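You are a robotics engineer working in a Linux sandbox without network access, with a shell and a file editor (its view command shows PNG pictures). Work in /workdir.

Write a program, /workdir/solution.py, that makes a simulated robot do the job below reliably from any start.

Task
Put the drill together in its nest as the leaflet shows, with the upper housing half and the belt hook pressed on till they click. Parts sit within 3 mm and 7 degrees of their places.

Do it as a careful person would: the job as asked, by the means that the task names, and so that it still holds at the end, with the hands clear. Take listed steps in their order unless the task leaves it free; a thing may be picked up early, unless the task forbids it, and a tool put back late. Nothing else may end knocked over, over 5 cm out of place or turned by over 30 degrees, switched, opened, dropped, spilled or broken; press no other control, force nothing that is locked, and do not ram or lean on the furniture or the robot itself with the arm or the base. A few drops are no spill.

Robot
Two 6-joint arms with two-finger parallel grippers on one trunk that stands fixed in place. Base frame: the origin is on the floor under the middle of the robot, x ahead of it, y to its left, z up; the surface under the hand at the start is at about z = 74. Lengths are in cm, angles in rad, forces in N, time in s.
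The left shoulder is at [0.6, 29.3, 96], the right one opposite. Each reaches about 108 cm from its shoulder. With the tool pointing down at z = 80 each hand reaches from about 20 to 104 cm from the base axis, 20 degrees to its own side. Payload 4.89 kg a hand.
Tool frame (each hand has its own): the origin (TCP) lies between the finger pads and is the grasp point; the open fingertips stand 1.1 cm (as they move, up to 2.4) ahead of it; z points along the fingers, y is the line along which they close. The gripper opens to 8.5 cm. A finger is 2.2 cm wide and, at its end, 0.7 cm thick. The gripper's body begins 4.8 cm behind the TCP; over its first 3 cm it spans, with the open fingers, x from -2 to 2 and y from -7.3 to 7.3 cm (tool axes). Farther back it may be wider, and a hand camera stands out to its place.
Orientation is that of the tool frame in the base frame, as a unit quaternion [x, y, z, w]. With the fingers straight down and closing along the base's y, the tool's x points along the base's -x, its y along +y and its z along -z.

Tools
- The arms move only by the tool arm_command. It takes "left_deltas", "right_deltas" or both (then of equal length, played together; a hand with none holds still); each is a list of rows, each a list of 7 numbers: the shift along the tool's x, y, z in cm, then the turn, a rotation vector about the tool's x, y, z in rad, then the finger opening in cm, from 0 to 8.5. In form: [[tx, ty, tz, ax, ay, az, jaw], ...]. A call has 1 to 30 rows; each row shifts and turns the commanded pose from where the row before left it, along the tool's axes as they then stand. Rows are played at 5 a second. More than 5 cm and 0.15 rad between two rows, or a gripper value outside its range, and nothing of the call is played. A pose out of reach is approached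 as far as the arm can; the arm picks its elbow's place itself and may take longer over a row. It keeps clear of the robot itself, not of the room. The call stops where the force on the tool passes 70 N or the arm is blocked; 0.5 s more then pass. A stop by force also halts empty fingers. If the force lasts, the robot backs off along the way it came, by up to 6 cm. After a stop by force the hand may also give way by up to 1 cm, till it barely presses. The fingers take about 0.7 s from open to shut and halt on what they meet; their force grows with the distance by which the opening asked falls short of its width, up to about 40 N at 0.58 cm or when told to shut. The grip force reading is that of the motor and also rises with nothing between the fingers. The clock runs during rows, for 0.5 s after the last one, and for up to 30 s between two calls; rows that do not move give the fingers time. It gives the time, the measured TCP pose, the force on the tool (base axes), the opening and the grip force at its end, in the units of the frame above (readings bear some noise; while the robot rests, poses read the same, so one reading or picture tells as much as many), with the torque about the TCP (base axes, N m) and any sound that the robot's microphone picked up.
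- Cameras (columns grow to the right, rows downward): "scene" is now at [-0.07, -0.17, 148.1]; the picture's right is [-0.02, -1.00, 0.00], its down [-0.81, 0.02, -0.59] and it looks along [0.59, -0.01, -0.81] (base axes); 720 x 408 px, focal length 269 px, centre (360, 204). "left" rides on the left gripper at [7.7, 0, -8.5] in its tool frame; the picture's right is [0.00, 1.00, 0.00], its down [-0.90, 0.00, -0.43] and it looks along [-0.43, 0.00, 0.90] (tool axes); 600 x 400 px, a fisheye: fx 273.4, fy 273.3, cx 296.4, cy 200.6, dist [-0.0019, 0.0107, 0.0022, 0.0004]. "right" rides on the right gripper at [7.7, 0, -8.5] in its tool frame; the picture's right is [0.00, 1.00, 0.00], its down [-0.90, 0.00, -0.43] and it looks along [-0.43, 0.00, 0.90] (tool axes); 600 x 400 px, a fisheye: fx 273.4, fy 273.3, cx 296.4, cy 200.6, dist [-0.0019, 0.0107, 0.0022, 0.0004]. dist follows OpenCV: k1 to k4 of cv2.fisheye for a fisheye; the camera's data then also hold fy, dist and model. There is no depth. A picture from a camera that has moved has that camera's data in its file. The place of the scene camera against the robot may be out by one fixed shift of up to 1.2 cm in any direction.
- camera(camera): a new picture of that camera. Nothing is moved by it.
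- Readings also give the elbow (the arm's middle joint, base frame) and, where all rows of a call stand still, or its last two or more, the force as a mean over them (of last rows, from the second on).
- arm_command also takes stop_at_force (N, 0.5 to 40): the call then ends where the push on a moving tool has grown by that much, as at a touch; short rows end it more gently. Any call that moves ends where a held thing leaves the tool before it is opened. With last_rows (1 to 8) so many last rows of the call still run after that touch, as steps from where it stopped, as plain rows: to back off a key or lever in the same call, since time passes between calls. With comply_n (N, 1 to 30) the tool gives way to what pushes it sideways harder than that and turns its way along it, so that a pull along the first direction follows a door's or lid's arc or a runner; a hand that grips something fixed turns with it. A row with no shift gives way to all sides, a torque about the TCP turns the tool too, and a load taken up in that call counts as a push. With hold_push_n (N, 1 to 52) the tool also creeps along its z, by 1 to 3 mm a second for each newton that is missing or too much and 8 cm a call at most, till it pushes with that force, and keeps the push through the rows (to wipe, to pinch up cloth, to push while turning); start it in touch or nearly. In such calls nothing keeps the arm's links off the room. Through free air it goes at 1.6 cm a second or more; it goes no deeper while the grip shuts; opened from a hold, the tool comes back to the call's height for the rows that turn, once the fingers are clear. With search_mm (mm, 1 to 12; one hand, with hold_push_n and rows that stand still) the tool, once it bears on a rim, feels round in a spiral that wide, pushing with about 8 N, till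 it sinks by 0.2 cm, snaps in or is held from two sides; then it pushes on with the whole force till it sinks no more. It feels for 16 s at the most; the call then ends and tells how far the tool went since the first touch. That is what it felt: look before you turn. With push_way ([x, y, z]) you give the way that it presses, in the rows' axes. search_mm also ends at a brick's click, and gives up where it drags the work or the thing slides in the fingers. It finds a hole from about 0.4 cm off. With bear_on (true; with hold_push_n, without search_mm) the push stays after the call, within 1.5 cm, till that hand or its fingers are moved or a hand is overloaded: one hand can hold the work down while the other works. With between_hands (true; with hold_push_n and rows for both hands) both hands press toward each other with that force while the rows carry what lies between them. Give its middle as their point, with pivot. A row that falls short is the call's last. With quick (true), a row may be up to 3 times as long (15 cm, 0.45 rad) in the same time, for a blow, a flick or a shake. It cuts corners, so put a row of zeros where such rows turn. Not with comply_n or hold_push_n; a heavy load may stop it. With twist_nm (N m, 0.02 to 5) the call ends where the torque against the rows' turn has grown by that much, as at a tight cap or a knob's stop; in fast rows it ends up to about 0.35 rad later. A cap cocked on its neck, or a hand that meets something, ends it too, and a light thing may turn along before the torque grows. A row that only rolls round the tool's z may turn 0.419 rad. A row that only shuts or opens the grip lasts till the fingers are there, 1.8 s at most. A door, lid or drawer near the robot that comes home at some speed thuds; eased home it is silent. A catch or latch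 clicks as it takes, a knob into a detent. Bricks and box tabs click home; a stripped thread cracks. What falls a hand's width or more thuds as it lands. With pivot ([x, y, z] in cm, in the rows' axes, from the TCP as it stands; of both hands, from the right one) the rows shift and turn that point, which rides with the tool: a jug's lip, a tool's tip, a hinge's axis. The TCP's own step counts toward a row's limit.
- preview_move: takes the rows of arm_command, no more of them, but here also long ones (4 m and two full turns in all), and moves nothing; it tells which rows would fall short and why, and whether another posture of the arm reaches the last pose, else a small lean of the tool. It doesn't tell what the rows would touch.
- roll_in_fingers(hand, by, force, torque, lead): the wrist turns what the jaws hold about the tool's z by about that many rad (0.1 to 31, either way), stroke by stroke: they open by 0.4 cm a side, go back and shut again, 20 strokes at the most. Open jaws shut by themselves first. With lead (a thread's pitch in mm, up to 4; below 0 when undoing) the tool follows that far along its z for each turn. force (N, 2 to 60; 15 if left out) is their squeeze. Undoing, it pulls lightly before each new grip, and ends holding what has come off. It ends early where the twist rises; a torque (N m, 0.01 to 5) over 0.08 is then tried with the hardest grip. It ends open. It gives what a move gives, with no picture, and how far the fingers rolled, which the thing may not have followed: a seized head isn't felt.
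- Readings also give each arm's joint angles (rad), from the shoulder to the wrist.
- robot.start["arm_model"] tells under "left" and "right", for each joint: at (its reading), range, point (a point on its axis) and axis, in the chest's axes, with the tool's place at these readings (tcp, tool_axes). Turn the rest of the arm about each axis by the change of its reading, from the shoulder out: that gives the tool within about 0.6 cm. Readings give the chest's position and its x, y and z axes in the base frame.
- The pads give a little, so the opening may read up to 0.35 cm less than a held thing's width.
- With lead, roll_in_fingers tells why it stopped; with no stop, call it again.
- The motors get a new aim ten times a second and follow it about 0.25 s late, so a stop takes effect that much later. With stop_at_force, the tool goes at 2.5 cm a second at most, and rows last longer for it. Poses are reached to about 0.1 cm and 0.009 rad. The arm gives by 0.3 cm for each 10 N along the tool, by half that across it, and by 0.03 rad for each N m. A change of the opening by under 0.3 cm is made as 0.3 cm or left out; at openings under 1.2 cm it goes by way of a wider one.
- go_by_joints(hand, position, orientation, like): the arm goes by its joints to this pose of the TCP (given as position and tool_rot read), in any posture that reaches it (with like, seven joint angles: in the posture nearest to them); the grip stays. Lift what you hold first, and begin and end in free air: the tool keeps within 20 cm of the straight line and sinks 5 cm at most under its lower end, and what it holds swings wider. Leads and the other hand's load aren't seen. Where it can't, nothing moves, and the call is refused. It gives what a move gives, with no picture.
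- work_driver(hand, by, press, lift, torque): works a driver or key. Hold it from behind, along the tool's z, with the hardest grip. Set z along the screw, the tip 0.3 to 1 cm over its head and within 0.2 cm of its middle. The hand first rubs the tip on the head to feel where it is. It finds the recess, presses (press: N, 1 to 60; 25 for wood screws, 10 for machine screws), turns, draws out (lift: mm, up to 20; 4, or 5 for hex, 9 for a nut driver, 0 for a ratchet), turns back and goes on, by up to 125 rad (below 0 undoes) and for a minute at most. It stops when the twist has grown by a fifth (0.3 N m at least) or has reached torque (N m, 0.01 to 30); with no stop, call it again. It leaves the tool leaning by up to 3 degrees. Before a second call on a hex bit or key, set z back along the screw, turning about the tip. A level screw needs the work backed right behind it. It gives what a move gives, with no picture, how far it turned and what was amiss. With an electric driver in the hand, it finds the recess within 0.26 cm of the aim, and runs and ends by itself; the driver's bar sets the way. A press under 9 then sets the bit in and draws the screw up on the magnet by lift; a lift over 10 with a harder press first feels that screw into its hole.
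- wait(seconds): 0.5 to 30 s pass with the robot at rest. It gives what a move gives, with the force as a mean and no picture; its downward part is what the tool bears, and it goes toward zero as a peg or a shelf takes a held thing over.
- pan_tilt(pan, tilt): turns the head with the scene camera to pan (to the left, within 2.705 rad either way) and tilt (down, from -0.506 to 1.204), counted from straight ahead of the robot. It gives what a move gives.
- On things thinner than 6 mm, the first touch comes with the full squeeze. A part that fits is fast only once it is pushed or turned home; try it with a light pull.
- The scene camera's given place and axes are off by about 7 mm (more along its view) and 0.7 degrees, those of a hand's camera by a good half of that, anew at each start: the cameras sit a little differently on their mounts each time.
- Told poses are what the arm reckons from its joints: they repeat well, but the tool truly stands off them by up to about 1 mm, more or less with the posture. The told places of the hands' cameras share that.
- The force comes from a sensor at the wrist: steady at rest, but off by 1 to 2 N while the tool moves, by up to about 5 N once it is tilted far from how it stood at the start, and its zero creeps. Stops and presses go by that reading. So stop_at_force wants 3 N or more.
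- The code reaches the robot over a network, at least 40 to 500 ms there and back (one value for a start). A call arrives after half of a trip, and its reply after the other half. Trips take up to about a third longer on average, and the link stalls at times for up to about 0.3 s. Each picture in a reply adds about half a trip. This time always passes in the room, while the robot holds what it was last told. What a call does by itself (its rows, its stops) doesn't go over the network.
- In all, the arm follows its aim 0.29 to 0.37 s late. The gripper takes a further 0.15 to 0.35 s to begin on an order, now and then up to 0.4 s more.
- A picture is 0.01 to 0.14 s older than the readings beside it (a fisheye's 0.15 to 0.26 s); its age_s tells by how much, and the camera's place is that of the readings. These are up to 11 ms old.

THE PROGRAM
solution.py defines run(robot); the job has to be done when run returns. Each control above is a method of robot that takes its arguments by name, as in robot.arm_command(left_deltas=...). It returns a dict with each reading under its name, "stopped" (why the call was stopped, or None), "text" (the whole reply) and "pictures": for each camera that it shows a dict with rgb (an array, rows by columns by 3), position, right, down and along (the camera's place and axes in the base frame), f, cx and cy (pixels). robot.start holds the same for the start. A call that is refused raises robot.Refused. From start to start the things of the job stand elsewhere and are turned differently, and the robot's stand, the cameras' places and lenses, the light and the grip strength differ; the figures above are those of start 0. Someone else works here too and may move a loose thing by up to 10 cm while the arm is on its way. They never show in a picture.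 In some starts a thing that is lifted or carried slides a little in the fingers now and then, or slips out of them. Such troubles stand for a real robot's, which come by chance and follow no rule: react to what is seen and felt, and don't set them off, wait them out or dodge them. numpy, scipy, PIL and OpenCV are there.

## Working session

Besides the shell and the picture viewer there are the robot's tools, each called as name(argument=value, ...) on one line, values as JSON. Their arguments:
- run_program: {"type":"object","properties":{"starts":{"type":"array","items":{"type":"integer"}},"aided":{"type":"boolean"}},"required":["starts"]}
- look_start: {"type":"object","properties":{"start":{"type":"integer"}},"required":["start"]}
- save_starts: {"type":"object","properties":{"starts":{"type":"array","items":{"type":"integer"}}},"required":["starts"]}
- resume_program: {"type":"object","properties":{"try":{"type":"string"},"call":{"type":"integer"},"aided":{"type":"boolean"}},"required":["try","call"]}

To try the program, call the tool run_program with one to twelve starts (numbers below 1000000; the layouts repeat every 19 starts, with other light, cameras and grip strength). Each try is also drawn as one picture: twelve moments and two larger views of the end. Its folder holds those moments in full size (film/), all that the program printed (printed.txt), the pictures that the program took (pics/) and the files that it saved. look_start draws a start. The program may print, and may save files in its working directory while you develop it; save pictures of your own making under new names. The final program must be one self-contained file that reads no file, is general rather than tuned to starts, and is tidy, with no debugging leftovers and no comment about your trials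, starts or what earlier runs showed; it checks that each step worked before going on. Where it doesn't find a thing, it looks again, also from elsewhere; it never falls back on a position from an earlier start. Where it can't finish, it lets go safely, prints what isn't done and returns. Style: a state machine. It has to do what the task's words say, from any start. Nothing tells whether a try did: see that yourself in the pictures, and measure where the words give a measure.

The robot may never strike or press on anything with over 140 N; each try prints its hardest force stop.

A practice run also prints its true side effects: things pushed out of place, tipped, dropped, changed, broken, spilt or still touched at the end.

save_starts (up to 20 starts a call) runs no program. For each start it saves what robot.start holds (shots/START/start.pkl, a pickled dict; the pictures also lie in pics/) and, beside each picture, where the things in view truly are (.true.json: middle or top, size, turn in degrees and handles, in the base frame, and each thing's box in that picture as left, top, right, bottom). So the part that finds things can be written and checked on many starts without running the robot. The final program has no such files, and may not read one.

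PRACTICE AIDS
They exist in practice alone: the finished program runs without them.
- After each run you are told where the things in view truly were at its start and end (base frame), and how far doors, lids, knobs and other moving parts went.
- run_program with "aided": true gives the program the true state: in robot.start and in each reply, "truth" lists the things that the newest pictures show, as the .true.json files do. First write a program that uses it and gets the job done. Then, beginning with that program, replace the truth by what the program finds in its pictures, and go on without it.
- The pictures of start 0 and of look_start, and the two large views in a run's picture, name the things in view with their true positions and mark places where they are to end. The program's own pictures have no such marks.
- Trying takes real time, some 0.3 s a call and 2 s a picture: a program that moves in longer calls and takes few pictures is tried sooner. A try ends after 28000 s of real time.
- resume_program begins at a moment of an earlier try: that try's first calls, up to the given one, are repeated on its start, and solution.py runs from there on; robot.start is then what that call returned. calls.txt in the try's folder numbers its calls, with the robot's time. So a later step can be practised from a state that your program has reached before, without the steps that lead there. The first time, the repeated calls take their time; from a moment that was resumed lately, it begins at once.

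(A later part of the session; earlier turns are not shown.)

View /workdir/v/a.png

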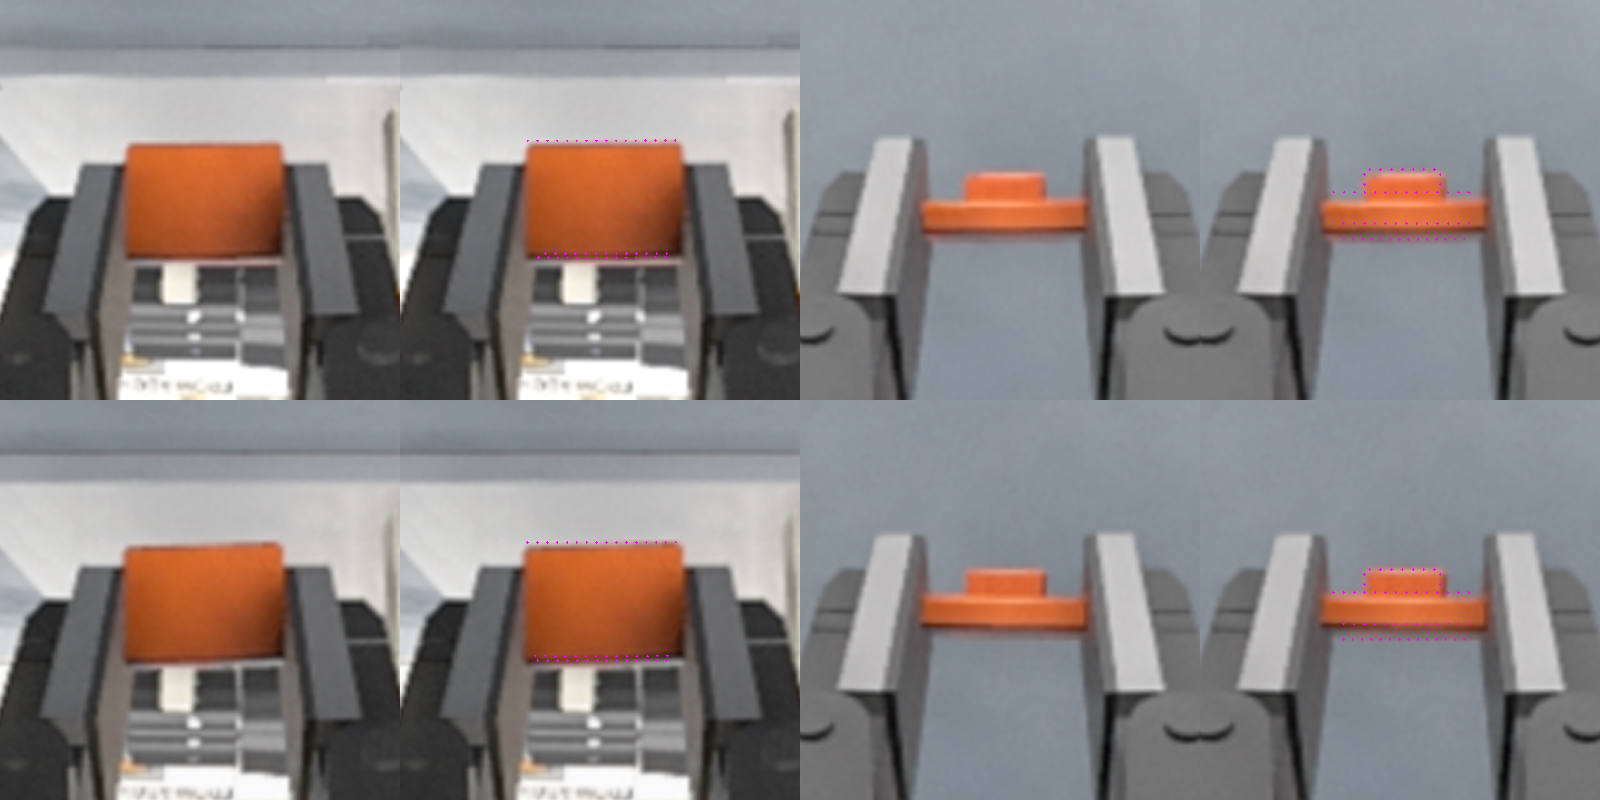

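```bash
cd /workdir; ls; ls runs | tail -8; wc -l src/*.py dev/*.py
```

```text
dev
pics
runs
shots
solution.py
src
start0
v
017_start0
018_start0
019_start19
020_start30
021_start30
022_start30
023_start21
023_start36
   324 src/a_geometry.py
   206 src/b_models.py
   250 src/c_vision.py
   245 src/d_search.py
   196 src/e_arms.py
   213 src/f_parts.py
   180 src/g_plans.py
   330 src/h_work.py
   248 src/i_job.py
    55 dev/ba.py
     5 dev/build.py
    20 dev/cal.py
    34 dev/col.py
    12 dev/e1.py
    16 dev/e2.py
    31 dev/e3.py
    28 dev/e4.py
    40 dev/e5.py
    36 dev/e6.py
    19 dev/e7.py
    27 dev/geo.py
   135 dev/lib.py
    24 dev/m_ctl.py
    15 dev/m_drive.py
    21 dev/m_fing.py
    11 dev/m_hook.py
    23 dev/m_house.py
    21 dev/m_nest.py
    46 dev/m_small.py
    26 dev/m_upper.py
    56 dev/meas.py
    13 dev/mont.py
    63 dev/spy.py
    10 dev/survey.py
    27 dev/sweep.py
     3 dev/t1.py
    17 dev/t10.py
    11 dev/t11.py
    10 dev/t12.py
    10 dev/t13.py
    18 dev/t14.py
     6 dev/t15.py
    17 dev/t16.py
    22 dev/t17.py
    21 dev/t18.py
    13 dev/t19.py
    11 dev/t2.py
     8 dev/t3.py
    10 dev/t4.py
     6 dev/t5.py
     6 dev/t6.py
     5 dev/t7.py
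    14 dev/t8.py
     9 dev/t9.py
    20 dev/tclose.py
    18 dev/tfind.py
    16 dev/tfix.py
    25 dev/tplan.py
    71 dev/x1.py
     4 dev/x2.py
    12 dev/x3.py
    51 dev/x_base.py
     1 dev/xp.py
  3441 total
```

```bash
cd /workdir; cat src/a_geometry.py src/b_models.py
```

```text
import enum
import functools
import itertools

import cv2
import numpy as np
from scipy.spatial.transform import Rotation

# ----------------------------------------------------------------------------
# Geometry. Lengths are in cm; a pose is a 4 x 4 matrix.
# ----------------------------------------------------------------------------

UP = np.array([0.0, 0.0, 1.0])
TABLE = 74.0


def unit(v):
    v = np.asarray(v, float)
    return v / (np.linalg.norm(v, axis=-1, keepdims=True) + 1e-12)


def pose_of(position=(0, 0, 0), rotation=None):
    pose = np.eye(4)
    pose[:3, 3] = position
    if rotation is not None:
        pose[:3, :3] = rotation
    return pose


def shift(x=0.0, y=0.0, z=0.0):
    return pose_of((x, y, z))


def turn(axis, degrees):
    """The turn about a coordinate axis ("x", "y" or "z") as a pose."""
    i = "xyz".index(axis)
    j, k = (i + 1) % 3, (i + 2) % 3
    cos, sin = np.cos(np.radians(degrees)), np.sin(np.radians(degrees))
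    pose = np.eye(4)
    pose[j, j], pose[j, k], pose[k, j], pose[k, k] = cos, -sin, sin, cos
    return pose


def spin(vector):
    return Rotation.from_rotvec(vector).as_matrix()


def inverse(pose):
    return np.linalg.inv(pose)


def carry(pose, points):
    """The points moved by a pose, or by each of a stack of poses."""
    points = np.asarray(points)
    if pose.ndim == 2:
        return points @ pose[:3, :3].T + pose[:3, 3]
    return points @ pose[:, :3, :3].transpose(0, 2, 1) + pose[:, None, :3, 3]


def nudged(pose, step):
    """The pose shifted by step[:3] and turned about its origin by step[3:]."""
    return pose_of(pose[:3, 3] + step[:3], spin(step[3:]) @ pose[:3, :3])


def step_between(old, new):
    """The step that nudges one pose into another."""
    change = Rotation.from_matrix(new[:3, :3] @ old[:3, :3].T)
    return np.r_[new[:3, 3] - old[:3, 3], change.as_rotvec()]


def apart(a, b):
    """The distance and the angle in degrees between two poses."""
    step = step_between(a, b)
    return np.linalg.norm(step[:3]), np.degrees(np.linalg.norm(step[3:]))


def between(a, b, count):
    """Evenly spaced poses from a to b, without a."""
    step = step_between(a, b)
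    return [nudged(a, step * (i + 1) / count) for i in range(count)]


def heading(vector):
    return np.degrees(np.arctan2(vector[1], vector[0]))


def levelled(pose, height):
    return shift(*pose[:2, 3], height) @ turn("z", heading(pose[:3, 0]))


def leeway(xy, z, tilt, yaw):
    """Standard deviations of a step, with the angles given in degrees."""
    return np.r_[xy, xy, z, np.radians([tilt, tilt, yaw])]


# ----------------------------------------------------------------------------
# Shapes: unions of convex solids, with the edges and colours that they show.
# ----------------------------------------------------------------------------

class Solid:
    """A convex solid between two rings of corners."""

    def __init__(self, low, high, colour, smooth=False, shown=True, rings=(True, True)):
        low, high = np.array(low, float), np.array(high, float)
        self.colour, self.shown = colour, shown
        self.corners = np.vstack([low, high])
        count = len(low)
        self.faces = [low, high] + [
            np.array([low[i - 1], low[i], high[i], high[i - 1]]) for i in range(count)]
        middle = self.corners.mean(0)
        normals = unit([np.cross(f, np.roll(f, -1, 0)).sum(0) for f in self.faces])
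        centres = np.array([f.mean(0) for f in self.faces])
        self.normals = normals * np.sign(((centres - middle) * normals).sum(1))[:, None]
        self.offsets = (centres * self.normals).sum(1)
        self.edges = []
        for i in range(count):
            side, beside = self.normals[2 + i], self.normals[2 + (i + 1) % count]
            self.edges.append((low[i], high[i], side, beside, smooth))
            self.edges += [(ring[i - 1], ring[i], self.normals[end], side, False)
                           for end, ring in enumerate((low, high)) if rings[end]]


def prism(outline, start, end, colour, axis=2, **kind):
    """A convex outline drawn out along a coordinate axis."""
    outline = np.array(outline, float)
    return Solid(np.insert(outline, axis, start, 1), np.insert(outline, axis, end, 1),
                 colour, **kind)


def rectangle(xs, ys):
    return [(xs[0], ys[0]), (xs[1], ys[0]), (xs[1], ys[1]), (xs[0], ys[1])]


def box(xs, ys, zs, colour, **kind):
    return prism(rectangle(xs, ys), *zs, colour, **kind)


def about(half, middle=0.0):
    return middle - half, middle + half


def circle(radius, middle=(0, 0), count=16):
    angles = (np.arange(count) + 0.5) * 2 * np.pi / count
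    return np.c_[np.cos(angles), np.sin(angles)] * radius + middle


def cone(xs, radii, colour, middle=(0, 0), **kind):
    """A round piece along the x axis."""
    rings = [np.insert(circle(r, middle, 24), 0, x, 1) for x, r in zip(xs, radii)]
    return Solid(*rings, colour, smooth=True, **kind)


def line(points, z=None, closed=False, facing=UP):
    """Edges along a line that is seen from one side."""
    points = np.array(points, float)
    if z is not None:
        points = np.insert(points, 2, z, 1)
    facing = np.array(facing, float)
    ends = np.roll(points, -1, 0)
    pairs = list(zip(points, ends))[:None if closed else -1]
    return [(a, b, facing, facing, False) for a, b in pairs]


def strip(points, width, z):
    """The two edges of a wall's top, from its middle line."""
    points = np.array(points, float)
    normals = unit(np.diff(points, axis=0))[:, ::-1] * [1, -1]
    before, after = np.vstack([normals[:1], normals]), np.vstack([normals, normals[-1:]])
    mitres = (before + after) / (1 + (before * after).sum(1, keepdims=True))
    return line(points + mitres * width / 2, z) + line(points - mitres * width / 2, z)


def frame(xs, ys, width, z):
    """The edges of the top of a rectangular wall, from its inside."""
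    outer = rectangle(np.add(xs, (-width, width)), np.add(ys, (-width, width)))
    return line(rectangle(xs, ys), z, True) + line(outer, z, True)


def loft(axis, stations, power, colours, seams=(), base=0.0, **kind):
    """A shell over the plane z = base, through arches given as (place along the axis,
    from, to, height). Only the arches named in seams show as edges."""
    angles = np.linspace(0, np.pi, 11)
    across = np.sign(np.cos(angles)) * abs(np.cos(angles)) ** (2 / power)
    rise = abs(np.sin(angles)) ** (2 / power)
    arches = [np.insert(np.c_[(a + b + (b - a) * across) / 2, base + height * rise], axis, place, 1)
              for place, a, b, height in stations]
    return [Solid(arches[i], arches[i + 1], colour, smooth=True,
                  rings=(i in seams, i + 1 in seams and i + 2 == len(arches)), **kind)
            for i, colour in enumerate(colours)]


class Shape:
    """Solids and further lines, sampled into edge points and surface points."""

    def __init__(self, solids, lines=(), spacing=0.2, patch=None):
        self.solids, self.spacing = solids, spacing
        most = max(len(s.offsets) for s in solids)
        self.planes = np.zeros((len(solids), most, 4))
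        self.planes[:, :, 3] = -1e3
        for planes, solid in zip(self.planes, solids):
            planes[:len(solid.offsets)] = np.c_[solid.normals, -solid.offsets]
        self.corners = np.vstack([s.corners for s in solids])
        self.low, self.high = self.corners.min(0), self.corners.max(0)
        self.middle = (self.low + self.high) / 2
        self.radius = np.linalg.norm(self.corners, axis=1).max()
        self.colours = sorted({s.colour for s in solids})
        self._sample_edges(lines, spacing)
        self._sample_surface(patch or 1.5 * spacing)
        self.probes = np.vstack([self.corners, self.points, self.skin])
        self._trace_faces()

    def depths(self, points):
        """How far each point is outside each solid (below 0: inside)."""
        flat = self.planes.reshape(-1, 4)
        heights = points @ flat[:, :3].T + flat[:, 3]
        return heights.reshape(len(points), *self.planes.shape[:2]).max(2)

    def gap_to(self, points, most):
        """How near the nearest of the points is, up to `most`."""
        near = points[((points > self.low - most) & (points < self.high + most)).all(1)]
        return min(self.depths(near).min(), most) if len(near) else most

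    def _sample_edges(self, lines, spacing):
        edges = [(*e, i) for i, s in enumerate(self.solids) if s.shown for e in s.edges]
        edges += [(*e, -1) for e in lines]
        starts, ends, first, second, smooth, owner = map(np.array, zip(*edges))
        self.segments = np.stack([starts, ends], 1)
        lengths = np.linalg.norm(ends - starts, axis=1)
        counts = np.round(lengths / spacing).astype(int).clip(1)
        index = np.repeat(np.arange(len(edges)), counts)
        share = np.concatenate([(np.arange(n) + 0.5) / n for n in counts])
        points = starts[index] + share[:, None] * (ends - starts)[index]
        bare = self.depths(points + 0.02 * unit(first + second)[index]).min(1) > 0
        keep = (bare | (owner[index] < 0)) & (lengths[index] > 0.12)
        self.index, self.share, self.points = index[keep], share[keep], points[keep]
        self.tangents = unit(ends - starts)[self.index]
        self.first, self.second = first[self.index], second[self.index]
        self.smooth, self.owner = smooth[self.index], owner[self.index]

    def _sample_surface(self, patch):
        rows = []
        for solid in self.solids:
            for face, normal in zip(solid.faces, solid.normals):
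                sides = np.roll(face, -1, 0) - face
                along = unit(sides[np.linalg.norm(sides, axis=1).argmax()])
                axes = np.array([along, np.cross(normal, along)])
                flat = (face - face[0]) @ axes.T
                low, size = flat.min(0), np.ptp(flat, axis=0)
                counts = np.round(size / patch).astype(int).clip(1)
                cells = np.indices(counts).reshape(2, -1).T + 0.5
                points = face[0] + (low + cells * size / counts) @ axes
                within = (points @ solid.normals.T - solid.offsets).max(1) < 0.01
                rows += [(*p, *normal, size.prod() / counts.prod(),
                          self.colours.index(solid.colour)) for p in points[within]]
        rows = np.array(rows)
        rows = rows[self.depths(rows[:, :3] + 0.005 * rows[:, 3:6]).min(1) > 0]
        self.skin, self.skin_normals = rows[:, :3], rows[:, 3:6]
        self.skin_areas, self.skin_colours = rows[:, 6], rows[:, 7].astype(int)

    def _trace_faces(self):
        outlines, self.face_planes, self.face_colours = [], [], []
        for solid in self.solids:
            for face, normal, offset in zip(solid.faces, solid.normals, solid.offsets):
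                outlines.append(np.vstack([
                    np.linspace(a, b, int(np.linalg.norm(b - a) / 1.5) + 1, endpoint=False)
                    for a, b in zip(face, np.roll(face, -1, 0))]))
                self.face_planes.append(np.r_[normal, -offset])
                self.face_colours.append(solid.colour)
        self.face_points, self.face_planes = np.vstack(outlines), np.array(self.face_planes)
        self.face_starts = np.cumsum([0] + [len(o) for o in outlines])

    def hides(self, points, eye, margin=0.0):
        """Which points a solid hides from the eye, all in the shape's frame."""
        if not len(points):
            return np.zeros(0, bool)
        flat = self.planes.reshape(-1, 4).astype(np.float32)
        near = points.astype(np.float32) @ flat[:, :3].T + (flat[:, 3] + 0.015 - margin)
        far = np.float32(eye) @ flat[:, :3].T + (flat[:, 3] + 0.015 - margin)
        slope = near - far
        crossing = near / np.where(abs(slope) < 1e-6, 1e-6, slope)
        size = (len(points), *self.planes.shape[:2])
        enter = np.where(near > 0, np.where(far > 0, 2, crossing), 0).reshape(size).max(2)
        leave = np.where(far > 0, crossing, 1).reshape(size).min(2)
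        return (enter < leave).any(1)

    def edges_seen(self, eye):
        """The indices of the edge points that show from the eye."""
        sight = unit(eye - self.points)
        a, b = (sight * self.first).sum(1), (sight * self.second).sum(1)
        seen = np.flatnonzero(np.where(self.smooth, a * b < 0, np.maximum(a, b) > 0.03))
        solid = self.owner[seen] >= 0
        hidden = np.zeros(len(seen), bool)
        hidden[solid] = self.hides(self.points[seen[solid]], eye)
        hidden[~solid] = self.hides(self.points[seen[~solid]], eye, -0.12)
        return seen[~hidden]

    def skin_seen(self, eye):
        """The surface points that show from the eye: indices and apparent areas."""
        facing = (unit(eye - self.skin) * self.skin_normals).sum(1)
        seen = np.flatnonzero(facing > 0.1)
        seen = seen[~self.hides(self.skin[seen] + 0.01 * self.skin_normals[seen], eye)]
        return seen, facing[seen] * self.skin_areas[seen]


    def marks(self, eye, count=None):
        """Rows of point, weight and colour for what shows from the eye: the surface
        points, the edge points, and points a little further along those edges."""
        skin, areas = self.skin_seen(eye)
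        edges = self.edges_seen(eye)
        lengths = self.spacing * np.linalg.norm(
            np.cross(self.tangents[edges], unit(eye - self.points[edges])), axis=1)
        if count:
            (skin, areas), (edges, lengths) = (
                (index[np.searchsorted(np.cumsum(weights), (np.arange(count) + 0.5) / count * weights.sum())],
                 np.full(count, weights.sum() / count)) if len(index) else (np.zeros(count, int), np.zeros(count))
                for index, weights in ((skin, areas), (edges, lengths)))
        return [np.float32(rows) for rows in (
            np.c_[self.skin[skin], areas, self.skin_colours[skin]], np.c_[self.points[edges], lengths],
            self.points[edges] + 0.05 * self.tangents[edges])]

    @functools.lru_cache(maxsize=None)
    def marks_towards(self, direction):
        count = 48 if self.radius < 5 else 128
        return self.marks(self.middle + unit(direction) * (15 + 1.5 * self.radius), count)
# ----------------------------------------------------------------------------
# Models of the hand, the fixtures and the parts.
# ----------------------------------------------------------------------------

def finger_reach(opening):
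    """How far the fingertips stand ahead of the TCP; they swing out as they close."""
    return np.sqrt(5.715 ** 2 - (opening / 2 - 0.6) ** 2) - 3.28


def hand_solids(opening):
    half, tip = opening / 2, finger_reach(opening)
    solids = [prism([(-3.4, -12), (-4.2, -7.5), (-2.2, -4.7), (2.2, -4.7), (4.2, -7.5), (3.4, -12)],
                    -2.1, 2.1, "black", axis=0)]
    for s in (-1, 1):
        solids += [
            box(about(1.1), sorted((s * half, s * (half + 0.66))), (tip - 3.74, tip), "black"),
            prism([(s * (half + 0.7), tip - 0.5), (s * (half + 1.35), tip - 0.7),
                   (s * (half + 1.5), tip - 3.75), (s * (half + 0.7), tip - 3.75)], -0.8, 0.8, "black", axis=0),
            prism([(s * (half + 0.2), tip - 3.7), (s * (half + 1.4), tip - 3.4), (s * 2.2, -7.2),
                   (s * 0.7, -7.2)], -2, 2, "black", axis=0),
            prism([(s * (half + 1.0), tip - 3.7), (s * (half + 3.0), tip - 3.8), (s * 7.0, -8),
                   (s * 5.2, -8)], -1.6, 1.6, "black", axis=0)]
    return solids


@functools.lru_cache(maxsize=None)
def hand_shape(opening):
    """The gripper with its camera and wrist, for keeping clear of things."""
    bulk = [prism(circle(4.2, count=8), -30, -9.5, "black"),
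            box((3, 9.8), about(1.5), (-11.8, -8.2), "black"),
            box((-5.6, -3), about(1.8), (-12, -8.4), "black")]
    return Shape(hand_solids(opening) + bulk, spacing=0.5, patch=2.5)


def pads_shape(opening):
    """The fingers with the edges of their pads, which the camera always has in sight."""
    solids = hand_solids(opening)
    for i, solid in enumerate(solids):
        solid.shown = i in (1, 5)
    return Shape([s for s in solids if s.corners[:, 0].max() > 1], spacing=0.15, patch=3)


def leaflet_shape():
    return Shape([prism([(-9.65, 0), (9.65, 0), (3.8, 26.5)], -21, 21, "paper", axis=0)],
                 spacing=1.0, patch=2.0)


def post(axis, face, side, middle, half):
    """A post of the nest: its chamfered face stands at `face`, its back towards `side`."""
    outline = [(face, 0.7), (face, 4.57), (face + 0.4 * side, 5.18),
               (face + 0.81 * side, 5.18), (face + 0.81 * side, 0.7)]
    return prism(outline, *about(half, middle), "cream", axis=axis)


def walls(xs, ys, top, width=0.22):
    """The four walls of a pocket on the tray, from its inside."""
    wide = np.add(xs, (-width, width))
    sides = [(wide, (ys[0] - width, ys[0])), (wide, (ys[1], ys[1] + width)),
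             ((wide[0], xs[0]), ys), ((xs[1], wide[1]), ys)]
    return [box(*side, (0.5, top), "cream") for side in sides]


def saddle(xs, middle, radius, axis_height, floor):
    """A half ring on a block, which bears the drive unit."""
    angles = np.radians(np.linspace(-172, -8, 6))
    ring = np.c_[np.cos(angles), np.sin(angles)]
    inner, outer = (ring * r + (middle, axis_height) for r in (radius, radius + 0.8))
    pieces = [prism([inner[i], inner[i + 1], outer[i + 1], outer[i]], *xs, "cream", axis=0)
              for i in range(5)]
    return pieces + [box(xs, about(2.25, middle), (floor, axis_height - radius), "cream")]


BENCH = ((-63, 69), (-35, 37))
CHAMFER = 0.09      # The plates rise by this much over their visible edges.
PLATES = [((-9.2, 15.19), (-11.29, 12.32), 0.7, "plate"),
          ((18, 44.96), (-10.68, -0.3), 0.52, "cream"),
          ((19.69, 41.27), (3.92, 11.1), 0.52, "cream")]


def fixture_shape():
    """The nest, the tray and the cradle, which are bolted down together."""
    solids = [box(xs, ys, (0, top), colour) for xs, ys, top, colour in PLATES]
    solids += [box(np.add(xs, (0.3, -0.3)), np.add(ys, (0.3, -0.3)), (0, top + CHAMFER), colour, shown=False)
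               for xs, ys, top, colour in PLATES]
    solids += [box(about(0.35, x), about(0.35, y), (top, top + 0.25), "metal", shown=False)
               for xs, ys, top, _ in PLATES
               for x, y in rectangle(np.add(xs, (0.8, -0.8)), np.add(ys, (0.8, -0.8)))]
    solids += [post(1, -5.27, -1, -8.52, 0.75), post(1, 3.66, 1, -8.52, 0.75),
               post(1, -7.08, -1, 7.33, 1.0), post(0, -9.74, -1, -4.1, 0.7),
               post(0, -9.74, -1, 2.49, 0.7), post(0, 10.4, 1, -1.61, 1.0),
               post(0, 4.43, -1, 3.79, 0.61),
               box((-2.61, -0.62), (5.91, 8.7), (0.7, 1.42), "cream"),
               box((3.48, 4.09), (6.15, 8.5), (0.7, 1.69), "cream"),
               box((-23.8, -17.8), (5.4, 8.25), (0, 0.65), "cream"),
               box(about(0.93, 41.47), about(0.63, -7.95), (0.5, 1.9), "cream")]
    solids += saddle((9.8, 11), 7.33, 2.15, 4.8, 0.7)
    solids += saddle((22.3, 23.3), 7.5, 1.95, 3.6, 0.5) + saddle((36.2, 37.2), 7.5, 2.15, 3.6, 0.5)
    for xs, ys in [((20.85, 23.15), (-4.95, -2.0)), ((30.4, 32.62), (-5.5, -1.87)),
                   ((38.05, 41.92), (-3.78, -2.22)), ((26.35, 27.7), (-9.1, -7.45)),
                   ((34.18, 36.82), (-8.62, -7.92))]:
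        solids += walls(xs, ys, 1.0)
    return Shape(solids, spacing=0.5, patch=1.0)


BARREL = [(-6.2, 5.15, 8.6, 2.0), (-5.8, 4.27, 9.45, 2.52), (-4.58, 3.95, 9.74, 3.11),
          (-2, 3.86, 9.85, 3.3), (2, 3.9, 9.8, 3.2), (4.5, 4.06, 9.66, 2.95),
          (5.7, 4.24, 9.46, 2.75), (6.2, 4.46, 9.22, 2.42)]
HANDLE = [(4.2, -2.9, 2.45, 2.63), (2.85, -2.47, 1.5, 2.18), (-0.4, -3.2, 1, 2.3),
          (-3.3, -3.77, 0.22, 2.16), (-5.1, -3.96, 0.22, 2.21), (-6.5, -4.1, 1, 2.82)]
FOOT = [(-6.2, -4.05, 1.7, 2.8), (-7.05, -4.2, 3.6, 3.45), (-8.1, -4.35, 4.41, 4.0),
        (-10.14, -4.35, 4.41, 4.0)]


def lower_half_shape():
    """The open half. Its inside counts as filled up to the rims of the pockets."""
    solids = []
    for axis, stations, power in ((0, BARREL, 2.6), (1, HANDLE, 2.55), (1, FOOT, 6.2)):
        below = [(place, a, b, 0.4 - height) for place, a, b, height in stations]
        solids += loft(axis, below, power, ["orange"] * (len(below) - 1), base=-0.4, shown=False)
    rims = [[(-6.11, 8.56), (-5.71, 9.32), (-4.6, 9.6), (-2, 9.71), (0.4, 9.72)],
            [(3.2, 9.58), (4.5, 9.52), (5.7, 9.33), (6.15, 9.11)],
            [(6.15, 4.57), (5.7, 4.37), (4.5, 4.2), (0.45, 4)],
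            [(-2, 3.99), (-4.51, 4.08), (-5.72, 4.38), (-6.12, 5.09)],
            [(-2.67, 3.85), (-2.33, 2.84), (-3.3, -1.41), (-3.63, -3.3), (-3.96, -6.4),
             (-4.21, -8.11), (-4.23, -10), (-2.35, -10.02)],
            [(2.1, 3.9), (1.36, 2.84)],
            [(1.08, 1.45), (0.86, -0.39), (0.08, -3.3), (0.08, -5.12), (0.86, -6.51)],
            [(3.54, -7.16), (4.27, -8.12), (4.28, -10), (2.4, -10.01)]]
    pockets = [((-1.92, 0.34), (0.21, 3.07)), ((-2.71, -0.56), (-4.55, -0.97)),
               ((-2.45, 1.3), (-9.5, -8.01)), ((2.29, 3.54), (-9.23, -7.67)),
               ((0.6, 3.09), (9.38, 9.89))]
    lines = [e for rim in rims for e in strip(rim, 0.29, 0)]
    lines += [e for xs, ys in pockets for e in frame(xs, ys, 0.15, -0.38)]
    for pin in ((-3.87, 4.58), (-1.78, -5.65), (-3.36, -8.74)):
        solids.append(prism(circle(0.25, pin, 6), -0.4, 0.5, "orange", shown=False))
        lines += line(circle(0.39, pin, 8), 0, True)
    return Shape(solids, lines, spacing=0.25, patch=0.7)


def upper_half_shape():
    solids = loft(0, BARREL, 2.6, ["dark"] * 2 + ["orange"] * 5, seams=(2, 7))
    solids += loft(1, HANDLE, 2.55, ["orange"] + ["dark"] * 3 + ["orange"], seams=(1, 4))
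    solids += loft(1, FOOT, 6.2, ["orange"] * 3, seams=(3,))
    solids.append(box((-0.33, 0.54), (-9.31, -8.5), (3.9, 4.55), "orange"))
    stripe = [(2.85, -1.21, 0.2, 2.11), (-0.4, -1.88, -0.36, 2.3), (-3.3, -2.51, -1.05, 2.14),
              (-5.1, -2.62, -1.12, 2.1)]
    solids += loft(1, [(y, a, b, 0.2) for y, a, b, _ in stripe], 9, ["orange"] * 3, base=2.1, shown=False)
    lines = line([(a, y, z) for y, a, _, z in stripe]) + line([(b, y, z) for y, _, b, z in stripe])
    lines += line(rectangle((-0.88, 2.11), (6.53, 7.41)), 3.28, True)
    lines += line(circle(0.24, (-1.77, -5.64), 6), 2.43, True)
    lines += line(circle(0.24, (-3.38, -8.76), 6), 3.9, True)
    for x in -3.95 + 0.54 * np.arange(4):
        lines += strip([(x, 5.95), (x, 7.8)], 0.22, 3.21)
    return Shape(solids, lines, spacing=0.25, patch=0.7)


def drive_shape():
    pieces = [(-9.6, 1.8, 1.8, "black"), (-8.94, 1.8, 1.8, "metal"), (-7.37, 1.8, 1.8, "metal"),
              (-5.64, 1.8, 1.8, "metal"), (-5.3, 2.25, 2.25, "black"), (-2.78, 2.25, 2.25, "metal"),
              (-1.82, 2.25, 2.25, "black"), (-0.85, 1.79, 1.79, "metal"), (0.97, 2.52, 2.28, "black"),
              (3.3, 2.1, 2.07, "black"), (7.78, 1.6, 0.55, "metal")]
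    ends = [piece[0] for piece in pieces[1:]] + [8.95]
    return Shape([cone((x, end), (first, last), colour)
                  for (x, first, last, colour), end in zip(pieces, ends)], spacing=0.4, patch=0.8)


def trigger_shape():
    button = [(1.45, -0.9), (1.96, -0.9), (2.2, -0.66), (2.2, 1.05), (1.96, 1.29), (1.45, 1.29),
              (1.21, 1.05), (1.21, -0.66)]
    return Shape([box((-2.25, -0.22), about(1.32), about(0.93), "black"),
                  box((-1.96, -0.53), (-1.01, 0.4), (0.93, 0.96), "metal"),
                  box((-0.22, 1.21), (0.19, 0.84), about(0.15), "metal"),
                  prism(button, -0.45, 0.45, "red", smooth=True)], spacing=0.15)


def controller_shape():
    fins = [box(about(1.0), about(0.09, 0.517 * i), (0.08, 0.88), "metal") for i in range(-3, 4)]
    return Shape([box(about(1.0), about(1.7), (-0.87, -0.06), "green"),
                  box(about(1.0), about(1.68), (-0.06, 0.08), "metal")] + fins, spacing=0.2)


def terminal_shape():
    strips = [box(about(0.12, x), about(0.63), about(1.02), "gold") for x in (-1.2, -0.4, 0.4, 1.2)]
    return Shape([box(about(1.76), about(0.62), about(1.37), "blue")] + strips, spacing=0.2)


def lamp_shape():
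    return Shape([box(about(0.53), about(0.675), about(0.92), "white"),
                  box(about(0.54), about(0.31), about(0.31), "yellow")], spacing=0.12)


def selector_shape():
    return Shape([box(about(1.175), (-0.45, 0), about(0.85), "ember"),
                  box(about(0.56), (0, 0.45), about(0.28), "ember")], spacing=0.15)


def bar_shape():
    return Shape([box(about(0.49), about(0.29), about(2.74), "green"),
                  box(about(0.71), about(0.43), about(0.55), "green")], spacing=0.2)


def hook_shape():
    strap = [(-1.38, 0.56), (0.47, 0.56), (1.67, -0.56), (2.07, -0.56), (2.86, 0.08)]
    return Shape([box(about(0.84), (-2.86, -1.38), (-0.7, 0.6), "black")]
                 + [prism([a, b, (b[0], b[1] - 0.1), (a[0], a[1] - 0.1)], -0.71, 0.71, "metal", axis=0)
                    for a, b in zip(strap, strap[1:])], spacing=0.15)
```

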